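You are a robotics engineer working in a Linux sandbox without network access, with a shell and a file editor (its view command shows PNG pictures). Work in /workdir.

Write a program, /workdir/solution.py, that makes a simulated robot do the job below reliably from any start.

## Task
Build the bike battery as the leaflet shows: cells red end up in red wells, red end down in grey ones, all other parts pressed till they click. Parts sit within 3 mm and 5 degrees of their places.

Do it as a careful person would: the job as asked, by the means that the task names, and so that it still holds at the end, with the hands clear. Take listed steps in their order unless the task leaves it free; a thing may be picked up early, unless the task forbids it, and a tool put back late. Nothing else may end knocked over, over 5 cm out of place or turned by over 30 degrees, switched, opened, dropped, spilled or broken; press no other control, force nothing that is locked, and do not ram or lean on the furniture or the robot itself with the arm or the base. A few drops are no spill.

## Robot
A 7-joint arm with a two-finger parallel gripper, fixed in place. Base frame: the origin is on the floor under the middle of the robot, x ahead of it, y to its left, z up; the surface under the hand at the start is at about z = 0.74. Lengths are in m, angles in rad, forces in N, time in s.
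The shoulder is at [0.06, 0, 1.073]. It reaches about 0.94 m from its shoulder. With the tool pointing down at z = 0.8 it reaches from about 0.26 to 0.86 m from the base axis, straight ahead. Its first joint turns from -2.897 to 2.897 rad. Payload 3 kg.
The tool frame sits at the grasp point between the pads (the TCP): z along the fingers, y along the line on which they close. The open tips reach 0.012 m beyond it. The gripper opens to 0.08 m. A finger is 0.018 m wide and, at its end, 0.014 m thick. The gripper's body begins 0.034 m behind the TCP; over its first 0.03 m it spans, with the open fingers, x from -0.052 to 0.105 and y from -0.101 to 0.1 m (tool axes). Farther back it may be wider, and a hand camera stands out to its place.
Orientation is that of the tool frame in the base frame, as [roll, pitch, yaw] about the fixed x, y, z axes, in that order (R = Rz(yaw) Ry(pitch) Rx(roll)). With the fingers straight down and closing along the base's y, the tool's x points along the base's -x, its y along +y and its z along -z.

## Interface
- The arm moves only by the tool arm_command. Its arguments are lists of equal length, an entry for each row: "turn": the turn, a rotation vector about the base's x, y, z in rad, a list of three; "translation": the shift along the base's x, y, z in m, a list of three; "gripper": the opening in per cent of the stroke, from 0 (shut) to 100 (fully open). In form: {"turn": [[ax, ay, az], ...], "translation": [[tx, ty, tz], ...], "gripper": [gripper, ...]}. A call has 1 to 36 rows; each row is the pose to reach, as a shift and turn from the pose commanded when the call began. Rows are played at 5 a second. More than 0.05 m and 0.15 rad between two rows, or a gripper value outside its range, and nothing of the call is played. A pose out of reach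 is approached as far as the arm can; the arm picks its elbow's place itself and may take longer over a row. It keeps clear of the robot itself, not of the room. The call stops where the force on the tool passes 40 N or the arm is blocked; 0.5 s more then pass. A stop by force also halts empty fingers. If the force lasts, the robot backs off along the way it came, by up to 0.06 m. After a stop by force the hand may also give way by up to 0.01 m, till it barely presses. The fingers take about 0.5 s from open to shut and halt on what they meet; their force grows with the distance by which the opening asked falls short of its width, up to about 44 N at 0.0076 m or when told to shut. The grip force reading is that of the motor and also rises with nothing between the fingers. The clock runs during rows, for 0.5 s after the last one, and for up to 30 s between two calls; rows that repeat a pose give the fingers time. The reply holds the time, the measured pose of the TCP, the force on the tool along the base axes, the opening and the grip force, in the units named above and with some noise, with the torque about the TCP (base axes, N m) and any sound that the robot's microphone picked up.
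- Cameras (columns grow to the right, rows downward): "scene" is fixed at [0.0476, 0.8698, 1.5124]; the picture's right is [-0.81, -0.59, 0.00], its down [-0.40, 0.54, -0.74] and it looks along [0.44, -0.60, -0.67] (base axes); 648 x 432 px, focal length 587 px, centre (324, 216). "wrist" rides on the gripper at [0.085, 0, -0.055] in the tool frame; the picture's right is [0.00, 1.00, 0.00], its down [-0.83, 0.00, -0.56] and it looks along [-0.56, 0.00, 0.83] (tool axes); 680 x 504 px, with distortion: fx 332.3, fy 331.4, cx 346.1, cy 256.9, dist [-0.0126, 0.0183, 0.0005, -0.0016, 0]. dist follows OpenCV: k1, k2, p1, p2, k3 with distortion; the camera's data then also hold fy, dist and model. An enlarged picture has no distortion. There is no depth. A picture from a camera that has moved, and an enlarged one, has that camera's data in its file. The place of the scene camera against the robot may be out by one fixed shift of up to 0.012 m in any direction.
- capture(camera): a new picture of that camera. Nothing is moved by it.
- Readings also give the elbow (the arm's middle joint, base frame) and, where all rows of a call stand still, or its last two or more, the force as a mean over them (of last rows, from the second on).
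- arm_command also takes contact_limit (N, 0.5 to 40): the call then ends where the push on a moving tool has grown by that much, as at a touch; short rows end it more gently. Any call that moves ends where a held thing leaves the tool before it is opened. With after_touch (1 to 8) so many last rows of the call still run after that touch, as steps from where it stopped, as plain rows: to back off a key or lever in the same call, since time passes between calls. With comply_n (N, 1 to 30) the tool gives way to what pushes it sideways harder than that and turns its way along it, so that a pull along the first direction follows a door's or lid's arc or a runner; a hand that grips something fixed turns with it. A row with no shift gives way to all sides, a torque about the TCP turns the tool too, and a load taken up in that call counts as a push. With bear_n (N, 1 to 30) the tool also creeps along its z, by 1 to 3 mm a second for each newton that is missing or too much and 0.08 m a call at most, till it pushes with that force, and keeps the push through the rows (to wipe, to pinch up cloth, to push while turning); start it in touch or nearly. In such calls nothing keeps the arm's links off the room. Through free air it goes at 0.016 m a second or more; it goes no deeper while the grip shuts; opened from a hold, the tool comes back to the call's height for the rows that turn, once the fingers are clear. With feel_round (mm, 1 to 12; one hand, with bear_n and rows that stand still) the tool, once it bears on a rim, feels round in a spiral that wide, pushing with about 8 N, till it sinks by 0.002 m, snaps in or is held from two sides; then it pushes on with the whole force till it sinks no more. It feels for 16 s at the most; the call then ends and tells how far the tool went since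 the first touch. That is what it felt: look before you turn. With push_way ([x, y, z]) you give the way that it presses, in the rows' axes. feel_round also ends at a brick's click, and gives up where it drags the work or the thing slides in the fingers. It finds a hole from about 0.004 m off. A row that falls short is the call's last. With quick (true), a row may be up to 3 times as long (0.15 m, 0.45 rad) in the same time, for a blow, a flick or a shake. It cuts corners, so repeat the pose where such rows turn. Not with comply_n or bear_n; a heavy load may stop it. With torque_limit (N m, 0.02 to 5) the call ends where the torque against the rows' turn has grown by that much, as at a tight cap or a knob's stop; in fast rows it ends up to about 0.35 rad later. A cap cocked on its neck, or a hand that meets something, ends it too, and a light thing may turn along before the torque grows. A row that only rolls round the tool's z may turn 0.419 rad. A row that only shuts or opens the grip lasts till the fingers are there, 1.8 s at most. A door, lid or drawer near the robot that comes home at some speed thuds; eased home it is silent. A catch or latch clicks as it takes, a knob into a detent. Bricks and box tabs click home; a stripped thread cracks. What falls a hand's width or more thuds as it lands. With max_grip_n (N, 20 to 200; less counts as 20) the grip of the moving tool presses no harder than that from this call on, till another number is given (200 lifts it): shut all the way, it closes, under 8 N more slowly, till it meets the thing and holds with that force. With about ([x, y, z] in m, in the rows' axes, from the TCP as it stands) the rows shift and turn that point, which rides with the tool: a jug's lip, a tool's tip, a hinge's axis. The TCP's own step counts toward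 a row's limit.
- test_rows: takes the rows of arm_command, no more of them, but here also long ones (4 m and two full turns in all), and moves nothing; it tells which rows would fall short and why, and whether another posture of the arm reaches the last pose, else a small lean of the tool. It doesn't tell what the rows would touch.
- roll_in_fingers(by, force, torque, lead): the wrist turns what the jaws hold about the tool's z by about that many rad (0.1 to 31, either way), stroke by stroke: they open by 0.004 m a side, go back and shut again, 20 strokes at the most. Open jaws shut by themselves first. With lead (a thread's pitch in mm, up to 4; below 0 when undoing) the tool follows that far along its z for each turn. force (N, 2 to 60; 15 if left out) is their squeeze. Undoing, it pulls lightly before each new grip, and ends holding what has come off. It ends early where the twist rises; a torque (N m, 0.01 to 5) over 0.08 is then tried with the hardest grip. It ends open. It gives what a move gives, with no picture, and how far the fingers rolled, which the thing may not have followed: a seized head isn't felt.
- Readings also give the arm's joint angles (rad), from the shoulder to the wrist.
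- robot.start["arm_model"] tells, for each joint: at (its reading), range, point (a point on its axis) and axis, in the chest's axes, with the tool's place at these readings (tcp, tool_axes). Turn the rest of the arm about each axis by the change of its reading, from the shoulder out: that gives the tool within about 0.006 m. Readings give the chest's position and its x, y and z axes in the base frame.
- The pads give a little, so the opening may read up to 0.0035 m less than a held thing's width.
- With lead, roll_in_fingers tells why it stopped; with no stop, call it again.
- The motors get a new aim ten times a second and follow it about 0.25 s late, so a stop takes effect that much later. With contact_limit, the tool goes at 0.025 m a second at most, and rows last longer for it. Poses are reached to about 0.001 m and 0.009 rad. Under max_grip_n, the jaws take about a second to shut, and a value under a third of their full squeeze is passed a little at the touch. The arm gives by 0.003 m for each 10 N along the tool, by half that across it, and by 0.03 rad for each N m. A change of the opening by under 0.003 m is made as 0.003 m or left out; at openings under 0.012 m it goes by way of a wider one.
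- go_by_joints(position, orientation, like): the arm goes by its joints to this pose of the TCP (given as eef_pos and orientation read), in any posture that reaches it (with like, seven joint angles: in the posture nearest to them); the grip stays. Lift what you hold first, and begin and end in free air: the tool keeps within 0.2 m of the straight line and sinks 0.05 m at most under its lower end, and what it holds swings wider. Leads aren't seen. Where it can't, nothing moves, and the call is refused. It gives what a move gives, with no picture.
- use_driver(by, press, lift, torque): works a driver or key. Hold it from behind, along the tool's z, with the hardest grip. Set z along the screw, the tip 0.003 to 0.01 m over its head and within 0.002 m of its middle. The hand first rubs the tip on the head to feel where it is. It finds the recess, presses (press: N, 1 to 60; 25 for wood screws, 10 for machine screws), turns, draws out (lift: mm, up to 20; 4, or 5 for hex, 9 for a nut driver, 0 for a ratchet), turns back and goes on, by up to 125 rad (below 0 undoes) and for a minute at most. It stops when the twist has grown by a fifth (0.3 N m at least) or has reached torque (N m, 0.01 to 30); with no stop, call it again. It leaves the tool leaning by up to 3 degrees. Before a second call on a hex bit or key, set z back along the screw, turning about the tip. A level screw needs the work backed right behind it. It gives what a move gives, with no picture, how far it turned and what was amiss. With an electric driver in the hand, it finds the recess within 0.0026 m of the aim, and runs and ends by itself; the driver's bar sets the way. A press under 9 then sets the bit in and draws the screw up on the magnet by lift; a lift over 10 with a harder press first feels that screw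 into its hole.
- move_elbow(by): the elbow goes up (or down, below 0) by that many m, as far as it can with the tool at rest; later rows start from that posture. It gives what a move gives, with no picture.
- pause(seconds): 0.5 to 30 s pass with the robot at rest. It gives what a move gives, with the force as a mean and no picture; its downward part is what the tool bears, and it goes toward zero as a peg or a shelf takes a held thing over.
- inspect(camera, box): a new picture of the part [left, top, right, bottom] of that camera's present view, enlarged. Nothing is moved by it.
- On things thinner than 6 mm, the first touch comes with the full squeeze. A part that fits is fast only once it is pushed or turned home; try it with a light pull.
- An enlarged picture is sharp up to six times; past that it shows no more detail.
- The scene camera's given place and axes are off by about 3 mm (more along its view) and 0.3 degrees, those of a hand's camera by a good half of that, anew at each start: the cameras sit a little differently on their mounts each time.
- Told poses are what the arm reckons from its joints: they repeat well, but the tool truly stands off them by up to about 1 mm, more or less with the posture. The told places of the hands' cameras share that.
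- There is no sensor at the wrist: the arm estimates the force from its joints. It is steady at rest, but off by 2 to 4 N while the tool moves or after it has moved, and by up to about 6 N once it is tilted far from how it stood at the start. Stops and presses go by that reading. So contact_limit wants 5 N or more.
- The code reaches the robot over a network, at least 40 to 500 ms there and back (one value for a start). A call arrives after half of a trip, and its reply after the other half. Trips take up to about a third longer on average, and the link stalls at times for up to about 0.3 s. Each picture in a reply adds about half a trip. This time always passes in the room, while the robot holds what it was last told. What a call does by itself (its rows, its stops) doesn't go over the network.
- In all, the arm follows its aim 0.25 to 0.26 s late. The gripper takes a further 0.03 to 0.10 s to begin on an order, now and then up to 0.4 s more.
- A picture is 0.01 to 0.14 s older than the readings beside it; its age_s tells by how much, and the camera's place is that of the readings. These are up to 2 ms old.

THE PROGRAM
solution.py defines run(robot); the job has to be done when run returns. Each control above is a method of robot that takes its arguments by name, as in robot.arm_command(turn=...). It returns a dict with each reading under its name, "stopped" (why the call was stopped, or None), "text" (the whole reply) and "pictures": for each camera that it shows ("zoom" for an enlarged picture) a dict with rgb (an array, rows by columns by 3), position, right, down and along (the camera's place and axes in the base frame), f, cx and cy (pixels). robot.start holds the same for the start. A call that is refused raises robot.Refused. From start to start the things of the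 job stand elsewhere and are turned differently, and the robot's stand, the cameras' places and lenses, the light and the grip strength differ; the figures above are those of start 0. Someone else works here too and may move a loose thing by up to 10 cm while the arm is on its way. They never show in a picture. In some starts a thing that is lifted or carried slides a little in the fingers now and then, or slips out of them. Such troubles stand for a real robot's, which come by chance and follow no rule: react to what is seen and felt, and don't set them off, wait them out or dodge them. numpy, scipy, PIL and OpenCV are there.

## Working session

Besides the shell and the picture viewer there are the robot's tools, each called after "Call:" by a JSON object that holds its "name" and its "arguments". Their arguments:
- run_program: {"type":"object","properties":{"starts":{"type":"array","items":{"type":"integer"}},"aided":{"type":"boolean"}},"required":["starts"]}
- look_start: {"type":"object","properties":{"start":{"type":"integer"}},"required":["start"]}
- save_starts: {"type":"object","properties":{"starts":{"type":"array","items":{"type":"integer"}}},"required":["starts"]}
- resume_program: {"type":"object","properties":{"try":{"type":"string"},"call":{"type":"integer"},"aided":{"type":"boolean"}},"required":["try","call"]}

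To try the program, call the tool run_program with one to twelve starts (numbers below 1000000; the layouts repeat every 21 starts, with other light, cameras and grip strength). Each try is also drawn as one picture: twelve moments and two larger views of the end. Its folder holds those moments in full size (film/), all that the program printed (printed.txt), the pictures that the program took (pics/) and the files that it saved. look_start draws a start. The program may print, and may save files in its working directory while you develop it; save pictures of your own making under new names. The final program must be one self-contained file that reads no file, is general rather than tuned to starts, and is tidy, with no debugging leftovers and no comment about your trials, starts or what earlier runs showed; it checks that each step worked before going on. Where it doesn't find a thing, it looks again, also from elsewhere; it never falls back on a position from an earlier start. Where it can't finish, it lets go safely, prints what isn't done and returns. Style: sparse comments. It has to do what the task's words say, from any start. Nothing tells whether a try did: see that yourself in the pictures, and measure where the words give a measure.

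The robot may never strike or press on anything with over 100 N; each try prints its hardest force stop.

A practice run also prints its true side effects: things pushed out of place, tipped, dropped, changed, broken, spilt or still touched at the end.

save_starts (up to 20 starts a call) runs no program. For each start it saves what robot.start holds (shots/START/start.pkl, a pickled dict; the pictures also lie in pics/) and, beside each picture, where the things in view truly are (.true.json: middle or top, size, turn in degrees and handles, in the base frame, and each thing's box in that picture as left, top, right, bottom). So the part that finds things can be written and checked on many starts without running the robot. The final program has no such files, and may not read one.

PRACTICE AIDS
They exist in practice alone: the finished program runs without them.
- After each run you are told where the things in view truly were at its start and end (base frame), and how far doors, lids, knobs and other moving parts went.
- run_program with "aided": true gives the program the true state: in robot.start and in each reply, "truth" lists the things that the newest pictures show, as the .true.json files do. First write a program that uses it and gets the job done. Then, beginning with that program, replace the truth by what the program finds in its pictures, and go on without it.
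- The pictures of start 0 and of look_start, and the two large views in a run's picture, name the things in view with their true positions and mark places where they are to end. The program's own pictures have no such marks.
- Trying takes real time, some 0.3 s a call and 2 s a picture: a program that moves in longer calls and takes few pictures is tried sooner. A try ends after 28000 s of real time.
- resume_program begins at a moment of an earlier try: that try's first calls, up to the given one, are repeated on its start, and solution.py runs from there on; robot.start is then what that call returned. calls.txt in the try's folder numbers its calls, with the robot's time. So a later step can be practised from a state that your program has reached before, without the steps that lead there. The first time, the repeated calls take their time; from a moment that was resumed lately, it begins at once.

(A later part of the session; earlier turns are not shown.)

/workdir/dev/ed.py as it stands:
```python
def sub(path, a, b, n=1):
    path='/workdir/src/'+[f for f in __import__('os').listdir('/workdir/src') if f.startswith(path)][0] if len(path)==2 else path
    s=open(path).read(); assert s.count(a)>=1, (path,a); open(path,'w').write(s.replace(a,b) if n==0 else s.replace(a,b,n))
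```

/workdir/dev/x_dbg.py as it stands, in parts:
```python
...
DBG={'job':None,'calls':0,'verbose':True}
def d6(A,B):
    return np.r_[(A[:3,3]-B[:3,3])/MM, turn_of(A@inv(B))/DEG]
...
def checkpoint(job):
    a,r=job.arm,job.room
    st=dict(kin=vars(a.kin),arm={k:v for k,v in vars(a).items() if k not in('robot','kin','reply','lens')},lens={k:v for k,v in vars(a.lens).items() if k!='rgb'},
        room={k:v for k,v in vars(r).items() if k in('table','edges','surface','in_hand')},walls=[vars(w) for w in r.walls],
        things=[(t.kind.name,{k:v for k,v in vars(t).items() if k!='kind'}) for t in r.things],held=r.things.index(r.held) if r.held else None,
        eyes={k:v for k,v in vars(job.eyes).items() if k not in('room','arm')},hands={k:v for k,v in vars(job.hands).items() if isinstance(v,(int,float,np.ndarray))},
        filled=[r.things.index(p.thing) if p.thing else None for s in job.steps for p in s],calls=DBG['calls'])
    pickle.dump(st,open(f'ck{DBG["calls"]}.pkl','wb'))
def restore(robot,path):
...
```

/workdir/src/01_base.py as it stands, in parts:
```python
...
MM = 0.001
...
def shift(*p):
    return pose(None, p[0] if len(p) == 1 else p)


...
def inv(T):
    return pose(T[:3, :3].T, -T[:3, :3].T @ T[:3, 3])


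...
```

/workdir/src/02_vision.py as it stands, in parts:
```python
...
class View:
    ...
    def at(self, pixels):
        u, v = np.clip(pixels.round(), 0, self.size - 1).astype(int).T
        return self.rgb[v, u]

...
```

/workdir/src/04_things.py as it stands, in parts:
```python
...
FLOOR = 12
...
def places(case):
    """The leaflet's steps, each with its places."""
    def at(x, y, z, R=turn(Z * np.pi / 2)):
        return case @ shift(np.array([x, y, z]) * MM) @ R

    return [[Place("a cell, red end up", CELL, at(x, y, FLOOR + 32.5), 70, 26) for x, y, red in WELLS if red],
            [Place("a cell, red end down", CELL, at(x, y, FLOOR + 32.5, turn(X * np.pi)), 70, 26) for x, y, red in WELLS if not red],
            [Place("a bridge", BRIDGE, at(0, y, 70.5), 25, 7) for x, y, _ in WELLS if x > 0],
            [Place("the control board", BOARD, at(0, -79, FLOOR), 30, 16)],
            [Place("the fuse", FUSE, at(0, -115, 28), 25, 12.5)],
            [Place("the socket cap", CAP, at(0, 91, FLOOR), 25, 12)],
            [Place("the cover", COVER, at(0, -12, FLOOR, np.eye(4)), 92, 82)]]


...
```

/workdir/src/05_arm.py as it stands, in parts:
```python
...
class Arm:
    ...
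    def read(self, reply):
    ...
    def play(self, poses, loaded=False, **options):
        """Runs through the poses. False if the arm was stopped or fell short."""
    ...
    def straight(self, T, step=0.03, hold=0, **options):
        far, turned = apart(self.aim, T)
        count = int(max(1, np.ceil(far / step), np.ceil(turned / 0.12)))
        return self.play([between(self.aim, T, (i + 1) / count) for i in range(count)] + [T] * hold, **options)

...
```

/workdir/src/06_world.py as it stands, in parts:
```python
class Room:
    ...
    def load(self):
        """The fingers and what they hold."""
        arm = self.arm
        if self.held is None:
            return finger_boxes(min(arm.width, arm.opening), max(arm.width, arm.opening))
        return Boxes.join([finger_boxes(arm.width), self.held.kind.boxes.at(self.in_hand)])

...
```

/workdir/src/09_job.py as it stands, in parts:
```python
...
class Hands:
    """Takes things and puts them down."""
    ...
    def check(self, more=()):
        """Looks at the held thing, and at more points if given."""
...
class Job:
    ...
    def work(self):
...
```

```bash
cd /workdir; cat src/09_job.py dev/x_dbg.py dev/x1.py dev/p1.py dev/ed.py build.sh
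```

```text
# ---------------------------------------------------------------- the job

class Changed(Trouble):
    """The table is not as it was last seen."""


SURVEY = [(-200, 400, 50, 400), (-200, 140, 50, 140), (-200, -140, 50, -140), (-200, -400, 50, -400),
          (140, -330, 20, -400), (100, -80, 0, -150), (100, 80, 0, 150), (140, 330, 20, 400)]
CLOSE_UPS = [(-60, 0, (0, 80, -140)), (0, -30, (0, 0, -160)), (0, 0, (0, -100, -140)), (0, 0, (80, 100, -130)),
             (90, 0, (80, 0, -130)), (90, 25, (0, 0, -160)), (170, 0, (0, 100, -140)), (170, -30, (0, -50, -160))]
PARTS = ((CELL, 10), (BRIDGE, 5), (FUSE, 1), (CAP, 1), (BOARD, 1))


class Eyes:
    """Finds things and keeps the room's record of them true."""

    def __init__(self, room):
        self.room, self.arm = room, room.arm
        self.case = None

    def first_look(self):
        room, arm = self.room, self.arm
        scene = View(arm.robot.start["pictures"]["scene"])
        way = scene.on_level([scene.c], room.table)[0] - room.kin.shoulder
        foot = room.kin.shoulder * (1, 1, 0) + Z * room.table
        for aside, height in ((0, 0.42), (0.35, 0.42), (-0.35, 0.42), (0, 0.5), (0.7, 0.45), (-0.7, 0.45)):
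            out = heading(np.arctan2(way[1], way[0]) + aside)
            room.travel(*room.viewpoint(foot + 0.33 * out + Z * height, foot + 0.6 * out, out))
            view = arm.capture()
            self.case = find_case(view, room.table)
            if self.case is not None:
                return view
        raise Trouble("the battery case was not found")

    def close_ups(self):
        room, views = self.room, []
        for yaw, tilt, offset in CLOSE_UPS:
            T = self.case @ shift(0, 0, 0.035) @ turn(Z * yaw * DEG) @ frame(Y, -Z) @ turn(Y * tilt * DEG) @ shift(np.array(offset) * MM)
            q = room.kin.solve(T)
            if q is not None and room.kin.strain(q) < 2 and room.arm_gaps(q, room.obstacles(), room.load())[0] > 0.01:
                room.travel(T, q)
                views.append(self.arm.zoom(apply(self.case, CASE.points), 0.01))
        return views

    def tour(self, offset=(0, 0, 0)):
        views = []
        self.arm.opening = STROKE
        for x, y, to_x, to_y in SURVEY:
            eye, target = apply(self.case, np.array([np.add((x, y, 420), offset), (to_x, to_y, 0)]) * MM)
            self.room.travel(*self.room.viewpoint(eye, target, np.sign(to_x - x) * self.case[:3, 0]))
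            views.append(self.arm.capture())
        return views

    def begin(self):
        room, arm = self.room, self.arm
        views = [self.first_look()]
        room.walls = [Boxes.spanning((230, 600, -330, 330, 0, 150), (300, 600, -330, 330, 0, 330),
                                     (-400, 300, -600, 600, 0, 100)).at(self.case)]
        close = self.close_ups()
        views += self.tour()
        arm.learning = False
        self.case, arm.correction, share = calibrate([arm.corrected(v) for v in close + views], self.case)
        if share < 0.4:
            raise Trouble("the case could not be measured")
        room.table = self.case[2, 3]
        room.things = [Thing(CASE, self.case)]
        self.survey(views)

    def survey(self, views=()):
        """Finds all loose things anew; looks again from elsewhere while some are missing."""
        room, views = self.room, list(views) or self.tour()
        for offset in ((-60, 70, -40), None):
            hull = Hull(views, self.case, (-0.27, -0.72, 0), (0.54, 0.72, 0.1))
            known = [t for t in room.things if t.placed or t.kind is CASE]
            whole = True
            for kind, count in ((LEAFLET, 1), (COVER, 1), (TRAY, 1), (STAND, 1)) + PARTS:
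                count -= sum(t.kind is kind for t in known)
                found = locate(hull, kind, count, known) if count else []
                if kind in FURNITURE:
                    found = found or [t for t in room.things if t.kind is kind]
                known += [t if kind in FURNITURE else levelled(t, room.table, known) for t in found]
                whole &= len(found) == count
                if kind is COVER:
                    hull.look_past([(t.kind.solids, t.T) for t in known if t.kind in (LEAFLET, COVER) or t.placed])
            if whole or offset is None:
                break
            views += self.tour(offset)
        room.things = known
        corners = cv2.convexHull(np.argwhere(hull.top)[:, ::-1].astype(np.int32))[:, 0]
        room.set_top(apply(hull.origin, np.c_[corners * hull.STEP, np.zeros(len(corners))]))
        back = apply(inv(self.case), room.surface)[:, 0].max() / MM
        room.walls = [Boxes.spanning((530, 700, -900, 900, -100, 1200), margin=10).at(self.case)]

    def others(self, thing):
        return shapes([t for t in self.room.things if t is not self.room.held], thing.middle(), thing)

    def refit(self, view, thing, reaches):
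        """Fits a resting thing to one view. Gives how well it agrees."""
        kind, others = thing.kind, self.others(thing)
        yaw = 0 if kind.round and abs(thing.T[2, 2]) > 0.99 else 0.1
        slack = (0.01, 0.01, 0, 0, 0, yaw) if thing.level else (0.003, 0.003, 0.001, 0.03, 0.03, 0.05)
        T, share = fit([view], kind.solids, thing.T, slack, np.array(reaches) * MM, others)
        return T, share, likeness([view], kind, T, others)

    def in_hand(self, view):
        """Fits the held thing, which can slide and pivot between the pads."""
        room = self.room
        kind = room.held.kind
        T, share = fit([view], kind.solids, view.hand @ room.in_hand, (0.002, 0.0004, 0.002, 0.01, 0.05, 0.01),
                       np.array([5, 4, 3, 2, 1.2, 0.8]) * MM, (), view.hand)
        return inv(view.hand) @ T, share, likeness([view], kind, T)

    def case_in(self, view):
        """The case as it shows in one close view, which takes out the arm's error at this posture."""
        room = self.room
        others = [(t.kind.solids, t.T) for t in room.things if t.placed]
        if room.held:
            others.append((room.held.kind.solids, view.hand @ room.in_hand))
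        return fit([view], RIMS, self.case, (0.0005, 0.0005, 0.0003, 0, 0, 0.002), np.array([2, 1.5, 1, 0.7]) * MM, others)


class Hands:
    """Takes things and puts them down."""

    def __init__(self, room, eyes):
        self.room, self.arm, self.eyes = room, room.arm, eyes

    def reach(self, thing, hold):
        """Brings the open hand before a thing and looks at it closely."""
        room, arm, eyes = self.room, self.arm, self.eyes
        arm.opening = hold.opening
        before = hold.tool @ shift(0, 0, -BACK)
        above = shift(0, 0, max(0, -room.headroom(before))) @ before
        room.travel(above, room.kin.solve(above, hold.q))
        T, share, like = eyes.refit(arm.capture(), thing, (6, 4, 3, 2))
        note('wide', thing, T, share, like)
        if not like > 0.4:
            raise Changed(f"the {thing.kind.name} is not where it was")
        hold.T, thing.T = T @ inv(thing.T) @ hold.T, T
        arm.straight(hold.tool @ shift(0, 0, -BACK))
        T, share, like = eyes.refit(arm.zoom(apply(thing.T, thing.kind.points), 0.01), thing, (3, 2, 1.2, 0.8))
        note('close', thing, T, share, like)
        if not like > 0.4:
            raise Changed(f"the {thing.kind.name} is not where it was")
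        hold.T, thing.T = T @ inv(thing.T) @ hold.T, T

    def take(self, thing, hold):
        room, arm = self.room, self.arm
        self.reach(thing, hold)
        tool = hold.tool
        near = tool @ shift(0, 0, -0.028)
        arm.straight(near)
        arm.straight(tool, step=0.005, contact_limit=9)
        if apart(arm.T, tool)[0] > 2.5 * MM:
            arm.straight(tool @ shift(0, 0, -BACK))
            raise Changed(f"the fingers met something on the way to the {thing.kind.name}")
        arm.settle(tool)
        arm.set_opening(0, 3)
        if not -4.5 * MM < arm.width - hold.grip.width < 2 * MM:
            arm.set_opening(hold.opening)
            arm.straight(tool @ shift(0, 0, -BACK))
            raise Changed(f"the {thing.kind.name} was not gripped")
        room.held, room.in_hand = thing, inv(arm.T) @ hold.T
        room.in_hand[1, 3] = inv(hold.grip.T)[1, 3]
        self.grip_width = arm.width
        arm.straight(shift(0, 0, 0.045) @ arm.aim, step=0.012)
        self.check()

    def check(self, more=()):
        """Looks at the held thing, and at more points if given."""
        room, arm = self.room, self.arm
        thing = room.held
        if arm.width < self.grip_width - 2.5 * MM:
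            room.held = None
            raise Changed(f"the {thing.kind.name} slipped out of the fingers")
        view = arm.zoom(np.vstack([apply(arm.T @ room.in_hand, thing.kind.points), *more]), 0.008)
        T, share, like = self.eyes.in_hand(view)
        note('hand', thing, T, share, like)
        room.in_hand = T
        return view

    def release(self, opening):
        room, arm = self.room, self.arm
        room.held.T = arm.T @ room.in_hand
        room.held = None
        arm.set_opening(opening, 3)
        arm.straight(arm.aim @ shift(0, 0, -BACK), step=0.015)

    def hover(self, T, hold, height):
        room = self.room
        above = shift(0, 0, height) @ T @ inv(room.in_hand)
        room.travel(above, room.kin.solve(above, hold.q))

    def lay(self, hold):
        room, arm, thing = self.room, self.arm, self.room.held
        self.hover(hold.T, hold, 0.03)
        self.check()
        tool = hold.T @ inv(room.in_hand)
        arm.straight(shift(0, 0, 0.006) @ tool)
        arm.straight(shift(0, 0, -0.004) @ tool, step=0.0015, contact_limit=5)
        self.release(hold.opening)
        thing.T = shift(0, 0, hold.T[2, 3] - thing.T[2, 3]) @ thing.T
        levelled(thing, room.table, room.things)

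    def fit_in(self, hold, place):
        room, arm, thing = self.room, self.arm, self.room.held
        self.hover(hold.T, hold, place.lift)
        view = self.check([apply(self.eyes.case, CASE.points[::20])[np.linalg.norm(apply(self.eyes.case, CASE.points[::20]) - place.T[:3, 3], axis=1) < 0.06]])
        case, share = self.eyes.case_in(view)
        note('case', case, self.eyes.case, share)
        tool = case @ inv(self.eyes.case) @ hold.T @ inv(room.in_hand)
        start = shift(0, 0, place.entry + 0.004) @ tool
        arm.straight(start, step=0.015)
        arm.settle(start)
        self.push(tool, place)
        self.release(hold.opening)
        thing.T, thing.placed, place.thing = place.T, True, thing

    def push(self, tool, place):
        self.arm.straight(shift(0, 0, -0.003) @ tool, step=0.003, contact_limit=7)


class Job:
    def __init__(self, robot):
        self.arm = Arm(robot)
        self.room = Room(self.arm)
        self.planner = Planner(self.room)
        self.eyes = Eyes(self.room)
        self.hands = Hands(self.room, self.eyes)
        self.steps = []

    def candidates(self, place):
        loose = [t for t in self.room.things if t.kind is place.kind and not t.placed]
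        right = [t for t in loose if place.kind is not CELL or t.T[2, 2] * place.T[2, 2] > -0.3]
        return sorted(right or loose, key=lambda t: np.linalg.norm(t.middle() - place.T[:3, 3]))

    def advance(self, place):
        """One move that brings a place nearer to being filled."""
        planner, hands = self.planner, self.hands
        things = self.candidates(place)
        if not things:
            raise Changed(f"{place.name} was not found")
        for thing in things:
            cost, here, there = planner.move(thing, place)
            if here:
                break
        else:
            raise Trouble("no plan")
        note('plan', place.name, cost, here, there)
        hands.take(thing, here)
        if there.home:
            hands.fit_in(there, place)
        else:
            hands.lay(there)

    def work(self):
        for step in self.steps:
            for place in step:
                troubles = 0
                while place.thing is None:
                    checkpoint(self)
                    try:
                        self.advance(place)
                    except Changed as trouble:
                        print(trouble)
                        troubles += 1
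                        if troubles > 2:
                            raise
                        self.eyes.survey()
import pickle, time, os, re
np.set_printoptions(precision=2, suppress=True, linewidth=220)
KINDS={k.name:k for k in (CASE,CELL,BRIDGE,BOARD,FUSE,CAP,COVER,TRAY,STAND,LEAFLET)}
DBG={'job':None,'calls':0,'verbose':True}
def d6(A,B):
    return np.r_[(A[:3,3]-B[:3,3])/MM, turn_of(A@inv(B))/DEG]
def note(tag,*a):
    job=DBG['job']; n=DBG['calls']
    if tag in('wide','close'): print(f'  [{n}] {tag} {a[0].kind.name} moved {d6(a[1],a[0].T)} share {a[2]:.2f} like {a[3]:.2f}')
    elif tag=='hand':
        print(f'  [{n}] hand moved {d6(a[1],job.room.in_hand)} share {a[2]:.2f} like {a[3]:.2f}')
    elif tag=='case': print(f'  [{n}] case {d6(a[0],a[1])} share {a[2]:.2f}')
    elif tag=='plan':
        f=lambda h:f't{np.degrees(np.arccos(-h.tool[2,2].clip(-1,1))):.0f}o{(h.opening-h.grip.width)/2/MM:.0f}'
        print(f'[{n}] t={job.arm.reply["time"]:.0f} PLAN {a[0]} {a[1]:.1f} w{a[2].grip.width/MM:.0f} {f(a[2])}>{f(a[3])} home={a[3].home} from {apply(inv(job.eyes.case),a[2].T[:3,3])/MM}')
    else: print(f'  [{n}]',tag,*a)
class Proxy:
    def __init__(s,r): s.r=r; s.start=r.start; s.Refused=r.Refused; s.last=None
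    def __getattr__(s,name):
        f=getattr(s.r,name)
        def g(**k):
            DBG['calls']+=1
            r=f(**k)
            if 'eef_pos' in r:
                extra=[l for l in r['text'].split('\n') if not re.match(r'(time|eef_pos|orientation|wrist_force|torque|gripper_width|gripper_force|joint angles|elbow|chest|mean force|mean torque|joints allow)',l) and l.strip()]
                opts={a:b for a,b in k.items() if a not in('turn','translation','gripper','position','orientation','like')}
                if extra or r['stopped'] or (DBG['verbose'] and opts) or name!='arm_command':
                    job=DBG['job']; p=np.array(r['eef_pos'])
                    if job.eyes.case is not None: p=apply(inv(job.eyes.case),p)
                    print(f'    [{DBG["calls"]}] {name} {opts} at {p/MM} F {np.array(r["wrist_force"])} w {r["gripper_width"]/MM:.1f} | {" ".join(extra)[:200]}')
            return r
        return g
def checkpoint(job):
    a,r=job.arm,job.room
    st=dict(kin=vars(a.kin),arm={k:v for k,v in vars(a).items() if k not in('robot','kin','reply','lens')},lens={k:v for k,v in vars(a.lens).items() if k!='rgb'},
        room={k:v for k,v in vars(r).items() if k in('table','edges','surface','in_hand')},walls=[vars(w) for w in r.walls],
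        things=[(t.kind.name,{k:v for k,v in vars(t).items() if k!='kind'}) for t in r.things],held=r.things.index(r.held) if r.held else None,
        eyes={k:v for k,v in vars(job.eyes).items() if k not in('room','arm')},hands={k:v for k,v in vars(job.hands).items() if isinstance(v,(int,float,np.ndarray))},
        filled=[r.things.index(p.thing) if p.thing else None for s in job.steps for p in s],calls=DBG['calls'])
    pickle.dump(st,open(f'ck{DBG["calls"]}.pkl','wb'))
def restore(robot,path):
    st=pickle.load(open(path,'rb')); job=Job.__new__(Job); a=Arm.__new__(Arm); a.kin=Kinematics.__new__(Kinematics); vars(a.kin).update(st['kin']); vars(a).update(st['arm'])
    a.lens=View.__new__(View); vars(a.lens).update(st['lens']); a.robot=Proxy(robot); a.reply={'time':0}
    job.arm=a; r=job.room=Room(a); vars(r).update(st['room']); r.walls=[Boxes(**w) for w in st['walls']]
    for n,v in st['things']:
        t=Thing(KINDS[n],None); vars(t).update(v); r.things.append(t)
    r.held=None if st['held'] is None else r.things[st['held']]
    job.planner=Planner(r); job.eyes=Eyes(r); vars(job.eyes).update(st['eyes']); job.hands=Hands(r,job.eyes); vars(job.hands).update(st['hands'])
    job.steps=places(job.eyes.case)
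    for p,k in zip(sum(job.steps,[]),st['filled']): p.thing=None if k is None else r.things[k]
    DBG['job']=job; DBG['calls']=st['calls']
    return job
def fresh(robot):
    job=DBG['job']=Job(Proxy(robot))
    job.eyes.begin(); job.steps=places(job.eyes.case)
    print('case',job.eyes.case[:3,3]/MM,d6(job.arm.correction,np.eye(4)),len(job.room.things))
    return job
def run(robot):
    job=fresh(robot)
    job.steps=job.steps[:2]
    job.work(); checkpoint(job)
exec(open('/workdir/dev/common.py').read())
class FakeArm:
    def __init__(s,st): s.kin=Kinematics(st); s.width=s.opening=0.08
def mkroom(s):
    B,C,things,mask,origin=world(s)
    room=Room(FakeArm(pickle.load(open(f'/workdir/shots/{s}/start.pkl','rb'))))
    room.table=B[2,3]; room.things=things
    ij=cv2.convexHull(np.argwhere(mask)[:,::-1].astype(np.int32))[:,0]
    room.set_top(apply(origin,np.c_[ij*0.003,0*ij[:,0]]))
    room.walls=[Boxes.spanning((530,700,-900,900,-100,1200),margin=10).at(B)]
    return B,room
def desc(h):
    z=h.tool[:3,2]; return f't{np.degrees(np.arccos(-z[2])):.0f}o{(h.opening-h.grip.width)/2/MM:.0f}'
def say(m,t): return f'({m[0]:.1f} w{m[1].grip.width/MM:.0f} {desc(m[1])}>{desc(m[2])}'+(' askew' if not t.kind.round and apart(m[1].T,t.T)[1]%np.pi>0.1 and apart(m[1].T,t.T)[1]<3 else '')+(' tray' if not m[2].home and t.kind is FUSE and m[2].T[2,3]>0.76 else '')+')'
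if __name__=='__main__':
  for s in map(int,sys.argv[1:]):
    B,room=mkroom(s); P=Planner(room); t0=time.time(); line=f'{s}:'; PL=places(B); worst=0
    for place in sum(PL,[]):
        kind=place.kind; G=place.T
        ts=[t for t in room.things if t.kind is kind and not t.placed]
        ts.sort(key=lambda t:(-round(t.T[2,2]*G[2,2]) if kind is CELL else 0,np.linalg.norm(t.middle()-P.kin.shoulder)))
        t=ts[0]; line+=' '+kind.name[-3:]
        for hop in range(7):
            t1=time.time(); m=P.move(t,place); u=t
            if not np.isfinite(m[0]):
                bl=P.blockers(t,place)
                if bl:
                    u=bl[0]; line+=f'<{len(bl)}{u.kind.name}'; m=P.move(u,[p for p in sum(PL,[]) if p.kind is u.kind][0],park=True)
                if not np.isfinite(m[0]) and u.kind is COVER:
                    m=P.drag(u); line+='DRAG'
                    if m[1]: line+=f'{apply(inv(B),apply(m[2].T,COVER.middle))-apply(inv(B),u.middle())}{apart(m[1].T,m[2].T)[1]/DEG:.0f}'
                if not np.isfinite(m[0]): line+='!FAIL'; break
            worst=max(worst,time.time()-t1)
            if kind in(CELL,BRIDGE) and m[0]<2.5: line+=f'{m[0]:.1f}'
            else: line+=say(m,u)
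            u.T=m[2].T
            if m[2].home: break
        t.T=G; t.placed=True
    print(line.replace(' ell',' ').replace(' dge',' b'),f'{time.time()-t0:.0f}s {worst:.0f}s',flush=True)
def sub(path, a, b, n=1):
    path='/workdir/src/'+[f for f in __import__('os').listdir('/workdir/src') if f.startswith(path)][0] if len(path)==2 else path
    s=open(path).read(); assert s.count(a)>=1, (path,a); open(path,'w').write(s.replace(a,b) if n==0 else s.replace(a,b,n))
#!/bin/sh
cd /workdir && cat src/0*.py "$@" > solution.py && python -m py_compile solution.py
```

View /workdir/start0/pics/000_scene.png

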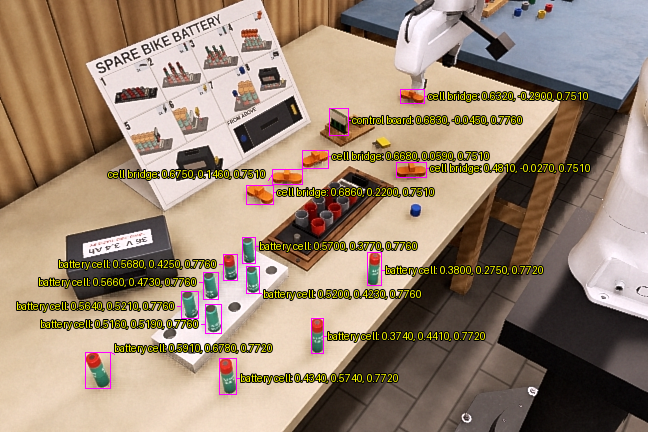

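```bash
cd /workdir; cat > /tmp/e.py <<'EOF'
exec(open('/workdir/dev/ed.py').read())
sub('04','at(x, y, FLOOR + 32.5)','at(x, y, 46)')
sub('04','at(x, y, FLOOR + 32.5, turn','at(x, y, 46, turn')
sub('04','at(0, y, 70.5)','at(0, y, 72)')
EOF
python /tmp/e.py
cat > dev/x2.py <<'EOF'
def push(self, tool, place):
    arm=self.arm; job=DBG['job']
    arm.straight(shift(0, 0, -0.003) @ tool, step=0.003, contact_limit=7)
    print('  touch', d6(arm.T,tool), arm.force)
    base=arm.T
    c0=arm.clicks
    for k in range(1,14):
        ok=arm.play([shift(0,0,-0.0012*k)@base]*2, loaded=True)
        print('  press',k, d6(arm.T,tool)[:3], arm.force, arm.width/MM, arm.clicks-c0)
        if not ok or arm.force[2]>36: break
    arm.straight(arm.T)
    arm.aim=arm.T
    arm.play([shift(0,0,0.002)@arm.T]*2,loaded=True)
    print('  after', d6(arm.T,tool)[:3], arm.force)
    self.check()
Hands.push=push
def run(robot):
    job=restore(robot,'/workdir/runs/010_start0/ck251.pkl')
    for p in job.steps[0]+job.steps[1]: p.thing.T=p.T
    job.steps[2]=job.steps[2][:2]
    job.steps=job.steps[:6]
    job.work(); checkpoint(job)
EOF
./build.sh dev/x_dbg.py dev/x2.py; tail -5 runs/010_start0/calls.txt
```

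```text
247 441.1 s arm_command
248 442.2 s arm_command
249 445.9 s arm_command
250 447.6 s arm_command
251 449.1 s arm_command
```

Call:
{"name": "resume_program", "arguments": {"try": "010_start0", "call": 251}}

```text
start 0: the program crashed; ended at 796 s after 211 calls; force stops 0; side effects: none; picture: runs/011_start0/film.png
truly, at the start (base frame, m): battery cell middle [0.434, 0.574, 0.772], turned -21.0 degrees; battery cell middle [0.591, 0.678, 0.772], turned 74.0 degrees; battery cell middle [0.516, 0.519, 0.776], turned -13.0 degrees; battery cell middle [0.564, 0.521, 0.776], turned 24.0 degrees; battery cell middle [0.374, 0.441, 0.772], turned 147.0 degrees; battery cell middle [0.566, 0.473, 0.776], turned 98.0 degrees; battery cell middle [0.52, 0.423, 0.776], turned 135.0 degrees; battery cell middle [0.568, 0.425, 0.776], turned 172.0 degrees; battery cell middle [0.38, 0.275, 0.772], turned -13.0 degrees; battery cell middle [0.57, 0.377, 0.776], turned -114.0 degrees; cell bridge middle [0.686, 0.22, 0.751], turned -91.0 degrees; cell bridge middle [0.675, 0.146, 0.751], turned -58.0 degrees; cell bridge middle [0.481, -0.027, 0.751], turned -49.0 degrees; cell bridge middle [0.668, 0.059, 0.751], turned 161.0 degrees; cell bridge middle [0.632, -0.29, 0.751], turned -87.0 degrees; control board middle [0.683, -0.045, 0.776], turned -101.0 degrees
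truly, at the end (base frame, m): battery cell middle [0.56, 0.218, 0.786], turned -57.0 degrees; battery cell middle [0.521, 0.244, 0.786], turned -58.0 degrees; battery cell middle [0.522, 0.218, 0.786], turned 59.0 degrees; battery cell middle [0.56, 0.244, 0.786], turned 94.0 degrees; battery cell middle [0.522, 0.192, 0.786], turned -94.0 degrees; battery cell middle [0.56, 0.192, 0.786], turned 34.0 degrees; battery cell middle [0.522, 0.166, 0.786], turned 124.0 degrees; battery cell middle [0.559, 0.166, 0.786], turned -63.0 degrees; battery cell middle [0.522, 0.14, 0.786], turned -68.0 degrees; cell bridge middle [0.541, 0.166, 0.825], turned -89.0 degrees; cell bridge middle [0.541, 0.14, 0.825], turned -90.0 degrees; cell bridge middle [0.481, -0.027, 0.751], turned -49.0 degrees; cell bridge middle [0.668, 0.059, 0.751], turned 161.0 degrees; cell bridge middle [0.632, -0.29, 0.751], turned -87.0 degrees; control board middle [0.541, 0.113, 0.782], turned -90.0 degrees; plug-in fuse middle [0.54, 0.077, 0.772], turned -89.0 degrees
2 0
    [390] arm_command {} at [   0.62 -124.91   43.48] F [0.7 2.5 9.4] w 28.2 | heard: snap
  press 7 [0.56 0.13 0.3 ] [0.7 2.5 9.4] 28.2 0
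  press 8 [0.66 0.13 0.1 ] [-1.3  1.6 11.9] 28.2 0
  press 9 [0.66 0.03 0.1 ] [ 0.4  3.1 14.5] 28.2 0
  press 10 [0.76 0.03 0.  ] [-2.8  1.9 18. ] 28.2 0
  press 11 [ 0.76 -0.07  0.  ] [-1.6  3.3 22.7] 28.2 0
  press 12 [ 0.86 -0.17 -0.1 ] [-2.2  3.7 25.7] 28.2 0
  press 13 [ 0.86 -0.17 -0.1 ] [-3.   3.6 28.5] 28.2 0
  after [ 0.56 -0.17  1.9 ] [ 0.5  1.1 -3.7]
  [399] hand moved [-0.75  0.02 -0.57  0.03 -0.32 -0.03] share 0.13 like 0.67
[401] t=670 PLAN the socket cap 0.7 w20 t15o8>t15o8 home=True from [-130.11 -114.24    0.  ]
  [403] wide socket cap moved [-0.25  0.11  0.    0.    0.    0.  ] share 1.00 like 1.00
  [405] close socket cap moved [ 0.13 -0.3   0.    0.    0.    0.  ] share 1.00 like 1.00
    [407] arm_command {'contact_limit': 9} at [-129.57 -113.92   15.48] F [-1.3  0.5  1.2] w 36.4 | 
the socket cap was not gripped
    [421] go_by_joints {} at [-118.47 -399.92  360.28] F [-0.2  0.6  1. ] w 79.9 | 
[431] t=726 PLAN the socket cap 0.7 w20 t15o8>t15o8 home=True from [-130.11 -113.66    0.  ]
  [434] wide socket cap moved [-0.32 -0.27  0.    0.    0.    0.  ] share 1.00 like 1.00
  [436] close socket cap moved [-0.23 -0.05  0.    0.    0.    0.  ] share 1.00 like 1.00
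    [438] arm_command {'contact_limit': 9} at [-129.77 -114.62   14.98] F [-0.3  0.2  1. ] w 36.4 | 
the socket cap was not gripped
    [452] go_by_joints {} at [-118.77 -400.32  359.58] F [0.1 0.3 1.6] w 79.9 | 
Traceback (most recent call last):
  File "solution.py", line 1741, in run
    job.work(); checkpoint(job)
    ~~~~~~~~^^
  File "solution.py", line 1656, in work
    self.advance(place)
    ~~~~~~~~~~~~^^^^^^^
  File "solution.py", line 1642, in advance
    note('plan', place.name, cost, here, there)
    ~~~~^^^^^^^^^^^^^^^^^^^^^^^^^^^^^^^^^^^^^^^
  File "solution.py", line 1677, in note
    print(f'[{n}] t={job.arm.reply["time"]:.0f} PLAN {a[0]} {a[1]:.1f} w{a[2].grip.width/MM:.0f} {f(a[2])}>{f(a[3])} home={a[3].home} from {apply(inv(job.eyes.case),a[2].T[:3,3])/MM}')
                                                                         ^^^^^^^^^^^^^^^
AttributeError: 'NoneType' object has no attribute 'width'
```

```bash
cd /workdir; cat runs/011_start0/printed.txt | cut -c1-200
```

```text
[251] t=0 PLAN a bridge 0.0 w12 t0o8>t0o8 home=True from [135.26 -45.54   0.  ]
  [253] wide bridge moved [-0.69 -0.09  0.    0.    0.   -0.18] share 0.70 like 0.44
  [255] close bridge moved [ 0.29 -0.2   0.    0.    0.    0.01] share 0.74 like 0.43
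    [257] arm_command {'contact_limit': 9} at [134.18 -45.6   22.98] F [ 0.8  1.1 -0.3] w 28.2 | 
  [263] hand moved [-0.67  0.21 -0.28 -0.13 -0.2  -0.36] share 0.90 like 0.97
  [265] hand moved [-0.11 -0.02  0.11  0.43 -0.13  0.28] share 0.91 like 0.92
  [265] case [ 0.26 -0.92  0.13  0.    0.    0.  ] share 0.58
    [270] arm_command {'contact_limit': 7} at [  0.77 -53.01  96.88] F [0.1 0.  1.5] w 11.2 | stopped in row 5: the force on the tool changed by as much as was asked; the commanded pose now lies on th
  touch [ 0.36  0.05  2.24  0.16 -0.13 -0.23] [0.1 0.  1.5]
  press 1 [0.36 0.05 2.24] [-0.3  0.2  2.8] 11.2 0
  press 2 [0.36 0.05 2.24] [-1.1 -0.1  5.2] 11.2 0
  press 3 [0.56 0.15 2.14] [-2.8 -0.8  9.9] 11.2 0
  press 4 [0.66 0.25 2.04] [-3.7 -0.9 12.1] 11.2 0
  press 5 [0.66 0.15 2.04] [-2.7 -0.1 13.8] 11.2 0
  press 6 [0.76 0.15 1.94] [-3.2 -0.1 16. ] 11.2 0
    [277] arm_command {} at [  0.87 -52.81  95.68] F [-5.1 -0.1 17.2] w 11.2 | heard: snap
  press 7 [0.46 0.25 1.04] [-5.1 -0.1 17.2] 11.2 0
  press 8 [0.56 0.25 1.04] [-6.5 -1.4 19.6] 11.2 0
  press 9 [0.56 0.35 1.04] [-8.4 -2.  24.4] 11.2 0
  press 10 [0.56 0.35 1.04] [-9.1 -2.4 26.8] 11.2 0
  press 11 [0.56 0.35 1.04] [-10.   -2.5  29.1] 11.2 0
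  press 12 [0.56 0.45 1.04] [-10.9  -2.8  31.5] 11.2 0
  press 13 [0.56 0.45 1.04] [-11.8  -2.8  33.8] 11.2 0
  after [0.26 0.45 1.34] [ 0.2  1.9 -4. ]
  [286] hand moved [0.04 0.02 0.04 0.36 0.25 0.42] share 0.93 like 0.92
[288] t=502 PLAN a bridge 0.0 w12 t0o8>t0o8 home=True from [146.14  27.65   0.  ]
  [290] wide bridge moved [-0.29  0.12  0.    0.    0.    0.02] share 0.96 like 0.92
  [292] close bridge moved [ 0.19 -0.26  0.    0.    0.   -0.03] share 0.96 like 0.93
    [294] arm_command {'contact_limit': 9} at [146.03  27.99  22.78] F [-0.3  0.8  1.4] w 28.2 | 
  [300] hand moved [ 0.04  0.1  -0.19  0.04 -0.38  0.05] share 1.00 like 0.95
  [302] hand moved [-0.17 -0.    0.21  0.34  0.17  0.31] share 0.89 like 0.93
  [302] case [ 0.6  -0.85 -0.01  0.    0.   -0.03] share 0.60
    [307] arm_command {'contact_limit': 7} at [  0.79 -27.31  96.88] F [-0.7  1.3  2.7] w 11.2 | stopped in row 5: the force on the tool changed by as much as was asked; the commanded pose now lies on
  touch [-0.13 -0.1   2.29 -0.08  0.31  0.31] [-0.7  1.3  2.7]
  press 1 [0.07 0.   2.29] [-0.5  1.4  3.7] 11.2 0
  press 2 [0.17 0.2  2.19] [-1.2  1.3  5.9] 11.2 0
  press 3 [0.27 0.3  2.09] [-2.1  1.   8.5] 11.2 0
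  press 4 [0.37 0.4  1.99] [-3.7  0.4 12.8] 11.2 0
  press 5 [0.37 0.4  1.99] [-2.9  1.  14.6] 11.2 0
  press 6 [0.57 0.5  2.19] [-3.4  0.8 16.9] 11.2 0
  press 7 [0.67 0.5  2.09] [-4.1  0.7 19.2] 11.2 0
    [315] arm_command {} at [  1.19 -26.81  95.88] F [-5.6 -0.4 19.3] w 11.2 | heard: snap
  press 8 [0.27 0.4  1.29] [-5.6 -0.4 19.3] 11.2 0
  press 9 [0.27 0.4  1.29] [-8.  -2.1 24.5] 11.2 0
  press 10 [0.27 0.5  1.29] [-9.  -2.4 26.8] 11.2 0
  press 11 [0.27 0.5  1.29] [-9.8 -2.8 29.2] 11.2 0
  press 12 [0.27 0.5  1.29] [-8.2 -1.5 30.8] 11.2 0
  press 13 [0.27 0.6  1.29] [-8.9 -1.8 33.1] 11.2 0
  after [-0.43  0.6   1.29] [ 0.   0.8 -4.7]
  [323] hand moved [-0.44  0.05 -0.05 -0.   -0.69 -0.08] share 0.31 like 0.71
[325] t=554 PLAN the control board 2.4 w50 t0o8>t0o8 home=True from [ 142.64 -237.48    8.  ]
  [327] wide control board moved [-0.19 -0.2   0.    0.    0.    0.51] share 0.70 like 0.83
  [329] close control board moved [ 0.22 -0.09  0.    0.    0.   -0.03] share 0.71 like 0.77
    [331] arm_command {'contact_limit': 9} at [ 143.04 -237.81   62.38] F [0.5 0.9 2. ] w 66.3 | 
  [337] hand moved [-0.78  0.01  0.04  0.05 -0.7   0.03] share 0.98 like 1.00
  [339] hand moved [-0.08 -0.02  0.12  0.01  0.09  0.08] share 0.90 like 0.98
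  [339] case [0. 0. 0. 0. 0. 0.] share 0.00
    [344] arm_command {'contact_limit': 7} at [ -0.15 -79.71  68.38] F [0.  0.9 3. ] w 49.3 | stopped in row 8: the force on the tool changed by as much as was asked; the commanded pose now lies on th
  touch [-0.28  0.23  3.03 -0.19  0.22 -0.07] [0.  0.9 3. ]
  press 1 [-0.08  0.23  3.03] [0.2 0.3 2.2] 49.3 0
  press 2 [0.12 0.33 3.03] [0.1 0.3 4.6] 49.3 0
  press 3 [0.22 0.13 2.93] [0.4 0.8 6.5] 49.3 0
  press 4 [0.52 0.03 2.83] [-1.6  0.9 11.8] 49.3 0
    [349] arm_command {} at [  0.35 -80.31  67.28] F [-3.8  0.9 13.5] w 49.3 | heard: snap
  press 5 [ 0.22 -0.37  1.93] [-3.8  0.9 13.5] 49.3 0
  press 6 [ 0.42 -0.37  1.93] [-5.9 -0.5 16.1] 49.3 0
  press 7 [ 0.52 -0.37  1.83] [-6.6 -0.7 18.6] 49.3 0
  press 8 [ 0.62 -0.37  1.83] [-5.1  0.6 20.1] 49.3 0
  press 9 [ 0.72 -0.37  1.83] [-6.9  0.  25. ] 49.3 0
  press 10 [ 0.62 -0.07  1.83] [-6.2 -2.  27. ] 49.3 0
  press 11 [ 0.72 -0.07  1.83] [-7.1 -2.2 29.6] 49.3 0
  press 12 [ 0.72 -0.07  1.83] [-8.  -2.4 31.8] 49.3 0
  press 13 [ 0.72 -0.07  1.83] [-8.9 -2.5 34.3] 49.3 0
  after [ 0.42 -0.17  2.23] [-0.4  1.3 -3.2]
  [360] hand moved [-0.74 -0.   -0.18  0.04 -1.07 -0.02] share 0.82 like 0.73
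[362] t=607 PLAN the fuse 2.5 w29 t45o8>t45o8 home=True from [  48.19 -262.77    4.5 ]
  [365] wide fuse moved [ 0.49 -0.26  0.   -0.   -0.    0.16] share 1.00 like 1.00
  [367] close fuse moved [-0.1   0.18  0.    0.   -0.    0.02] share 0.98 like 1.00
    [369] arm_command {'contact_limit': 9} at [  42.42 -275.84   15.28] F [1.4 0.6 1.1] w 45.2 | 
  [375] hand moved [ 0.21  0.06 -0.34 -0.14 -1.85  0.08] share 0.80 like 0.90
  [378] hand moved [ 0.03  0.05  0.01 -0.01  0.93 -0.06] share 0.61 like 0.67
  [378] case [0. 0. 0. 0. 0. 0.] share 0.00
    [383] arm_command {'contact_limit': 7} at [   0.22 -125.01   48.18] F [-0.9  1.3  0.8] w 28.2 | stopped in row 6: the force on the tool changed by as much as was asked; the commanded pose now lies
  touch [ 0.16  0.03  5.   -0.1   0.27  0.32] [-0.9  1.3  0.8]
  press 1 [0.46 0.13 5.  ] [-0.9  2.2  4.5] 28.2 0
  press 2 [0.56 0.03 5.  ] [-1.7  2.1  7.5] 28.2 0
  press 3 [ 0.56 -0.07  4.9 ] [0.  3.5 9.4] 28.2 0
  press 4 [ 0.86 -0.07  4.  ] [-1.8  2.1  9.6] 28.2 0
  press 5 [ 0.76 -0.07  4.  ] [-0.1  2.3 11.4] 28.2 0
  press 6 [ 0.36 -0.17  2.2 ] [0.4 2.2 9.9] 28.2 0
    [390] arm_command {} at [   0.62 -124.91   43.48] F [0.7 2.5 9.4] w 28.2 | heard: snap
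  press 7 [0.56 0.13 0.3 ] [0.7 2.5 9.4] 28.2 0
  press 8 [0.66 0.13 0.1 ] [-1.3  1.6 11.9] 28.2 0
  press 9 [0.66 0.03 0.1 ] [ 0.4  3.1 14.5] 28.2 0
  press 10 [0.76 0.03 0.  ] [-2.8  1.9 18. ] 28.2 0
  press 11 [ 0.76 -0.07  0.  ] [-1.6  3.3 22.7] 28.2 0
  press 12 [ 0.86 -0.17 -0.1 ] [-2.2  3.7 25.7] 28.2 0
  press 13 [ 0.86 -0.17 -0.1 ] [-3.   3.6 28.5] 28.2 0
  after [ 0.56 -0.17  1.9 ] [ 0.5  1.1 -3.7]
  [399] hand moved [-0.75  0.02 -0.57  0.03 -0.32 -0.03] share 0.13 like 0.67
[401] t=670 PLAN the socket cap 0.7 w20 t15o8>t15o8 home=True from [-130.11 -114.24    0.  ]
  [403] wide socket cap moved [-0.25  0.11  0.    0.    0.    0.  ] share 1.00 like 1.00
  [405] close socket cap moved [ 0.13 -0.3   0.    0.    0.    0.  ] share 1.00 like 1.00
    [407] arm_command {'contact_limit': 9} at [-129.57 -113.92   15.48] F [-1.3  0.5  1.2] w 36.4 | 
the socket cap was not gripped
    [421] go_by_joints {} at [-118.47 -399.92  360.28] F [-0.2  0.6  1. ] w 79.9 | 
[431] t=726 PLAN the socket cap 0.7 w20 t15o8>t15o8 home=True from [-130.11 -113.66    0.  ]
  [434] wide socket cap moved [-0.32 -0.27  0.    0.    0.    0.  ] share 1.00 like 1.00
  [436] close socket cap moved [-0.23 -0.05  0.    0.    0.    0.  ] share 1.00 like 1.00
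    [438] arm_command {'contact_limit': 9} at [-129.77 -114.62   14.98] F [-0.3  0.2  1. ] w 36.4 | 
the socket cap was not gripped
    [452] go_by_joints {} at [-118.77 -400.32  359.58] F [0.1 0.3 1.6] w 79.9 | 
Traceback (most recent call last):
  File "solution.py", line 1741, in run
    job.work(); checkpoint(job)
    ~~~~~~~~^^
  File "solution.py", line 1656, in work
    self.advance(place)
    ~~~~~~~~~~~~^^^^^^^
  File "solution.py", line 1642, in advance
    note('plan', place.name, cost, here, there)
    ~~~~^^^^^^^^^^^^^^^^^^^^^^^^^^^^^^^^^^^^^^^
  File "solution.py", line 1677, in note
    print(f'[{n}] t={job.arm.reply["time"]:.0f} PLAN {a[0]} {a[1]:.1f} w{a[2].grip.width/MM:.0f} {f(a[2])}>{f(a[3])} home={a[3].home} from {apply(inv(job.eyes.case),a[2].T[:3,3])/MM}')
                                                                         ^^^^^^^^^^^^^^^
AttributeError: 'NoneType' object has no attribute 'width'
```

View /workdir/runs/011_start0/film.png

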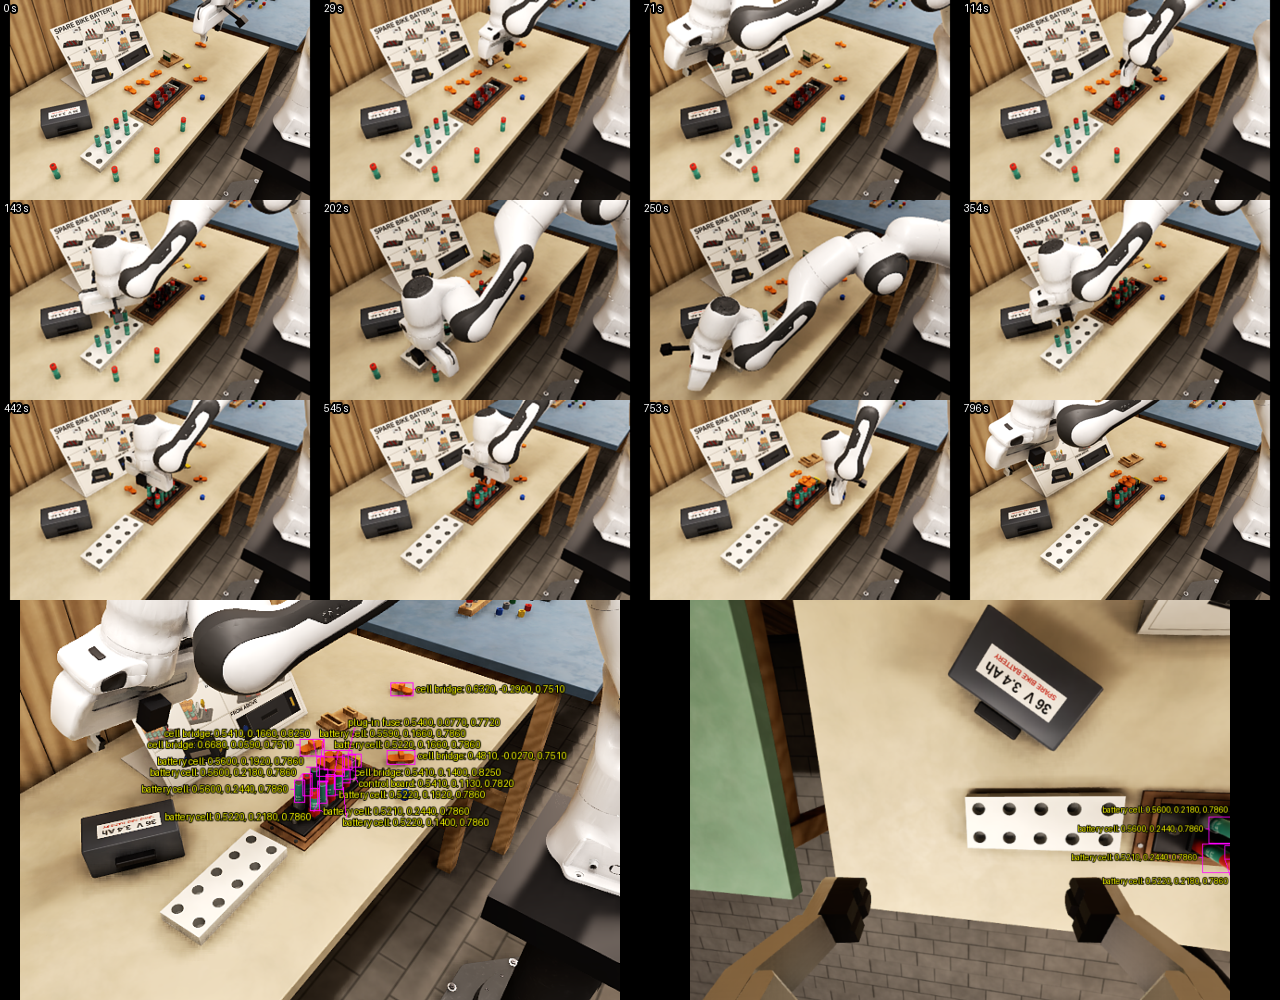

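```bash
cd /workdir; ls runs/011_start0 runs/011_start0/pics | head -80; cat > /tmp/a.py <<'EOF'
import pickle,numpy as np,glob
np.set_printoptions(precision=3,suppress=True)
for f in sorted(glob.glob('/workdir/runs/011_start0/ck*.pkl'))[-3:]:
    st=pickle.load(open(f,'rb')); B=st['eyes']['case']; print(f)
    for n,v in st['things']:
        if not v['placed']:
            T=np.linalg.inv(B)@v['T']; print('  ',n,T[:3,3]*1000,T[:3,2],v['level'])
EOF
python /tmp/a.py
```

```text
runs/011_start0:
calls.txt
ck251.pkl
ck288.pkl
ck325.pkl
ck362.pkl
ck401.pkl
ck431.pkl
ck462.pkl
film
film.png
pics
printed.txt
solution.py

runs/011_start0/pics:
292_wrist.json
292_wrist.png
294_zoom.json
294_zoom.png
303_zoom.json
303_zoom.png
305_zoom.json
305_zoom.png
327_zoom.json
327_zoom.png
331_wrist.json
331_wrist.png
333_zoom.json
333_zoom.png
342_zoom.json
342_zoom.png
344_zoom.json
344_zoom.png
366_zoom.json
366_zoom.png
370_wrist.json
370_wrist.png
372_zoom.json
372_zoom.png
380_zoom.json
380_zoom.png
382_zoom.json
382_zoom.png
404_zoom.json
404_zoom.png
410_wrist.json
410_wrist.png
412_zoom.json
412_zoom.png
420_zoom.json
420_zoom.png
424_zoom.json
424_zoom.png
445_zoom.json
445_zoom.png
450_wrist.json
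450_wrist.png
452_zoom.json
452_zoom.png
462_wrist.json
462_wrist.png
464_wrist.json
464_wrist.png
466_wrist.json
466_wrist.png
469_wrist.json
469_wrist.png
473_wrist.json
473_wrist.png
475_wrist.json
475_wrist.png
477_wrist.json
477_wrist.png
479_wrist.json
479_wrist.png
482_wrist.json
482_wrist.png
484_zoom.json
484_zoom.png
/workdir/runs/011_start0/ck401.pkl
   case [0. 0. 0.] [0. 0. 1.] False
   leaflet [246.476 -33.104   1.917] [ 0.457 -0.041  0.889] False
   cover [235.145 294.685  35.95 ] [-0.825  0.566  0.   ] True
   tray [ -0.231 280.629   0.   ] [0. 0. 1.] False
   board stand [ 137.031 -268.004    0.   ] [0. 0. 1.] False
   bridge [ 128.256 -132.611    0.   ] [0. 0. 1.] True
   bridge [  92.434 -481.494    0.   ] [0. 0. 1.] True
   bridge [ -59.184 -218.776    0.   ] [0. 0. 1.] True
   socket cap [-130.114 -114.238    0.   ] [0. 0. 1.] True
/workdir/runs/011_start0/ck431.pkl
   case [0. 0. 0.] [0. 0. 1.] False
   leaflet [246.971 -32.885   1.917] [ 0.457 -0.041  0.889] False
   cover [235.072 294.756  35.95 ] [-0.824  0.566  0.   ] True
   tray [ -0.424 279.892   0.   ] [0. 0. 1.] False
   board stand [ 137.642 -265.228    0.   ] [0. 0. 1.] False
   bridge [ 128.272 -132.528    0.   ] [0. 0. 1.] True
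   bridge [  92.645 -481.654    0.   ] [0. 0. 1.] True
   bridge [ -59.03  -218.736    0.   ] [0. 0. 1.] True
   socket cap [-130.115 -113.658    0.   ] [0. 0. 1.] True
/workdir/runs/011_start0/ck462.pkl
   case [0. 0. 0.] [0. 0. 1.] False
   leaflet [246.711 -32.966   1.917] [ 0.457 -0.041  0.889] False
   cover [235.366 294.671  35.95 ] [-0.824  0.566  0.   ] True
   tray [  0.105 279.806   0.   ] [0. 0. 1.] False
   board stand [ 137.356 -265.184    0.   ] [0. 0. 1.] False
   bridge [ 128.203 -132.631    0.   ] [0. 0. 1.] True
   bridge [  92.394 -481.629    0.   ] [0. 0. 1.] True
   bridge [ -59.16  -218.763    0.   ] [0. 0. 1.] True
   socket cap [-130.056 -114.414   17.6  ] [ 0. -0. -1.] True
```

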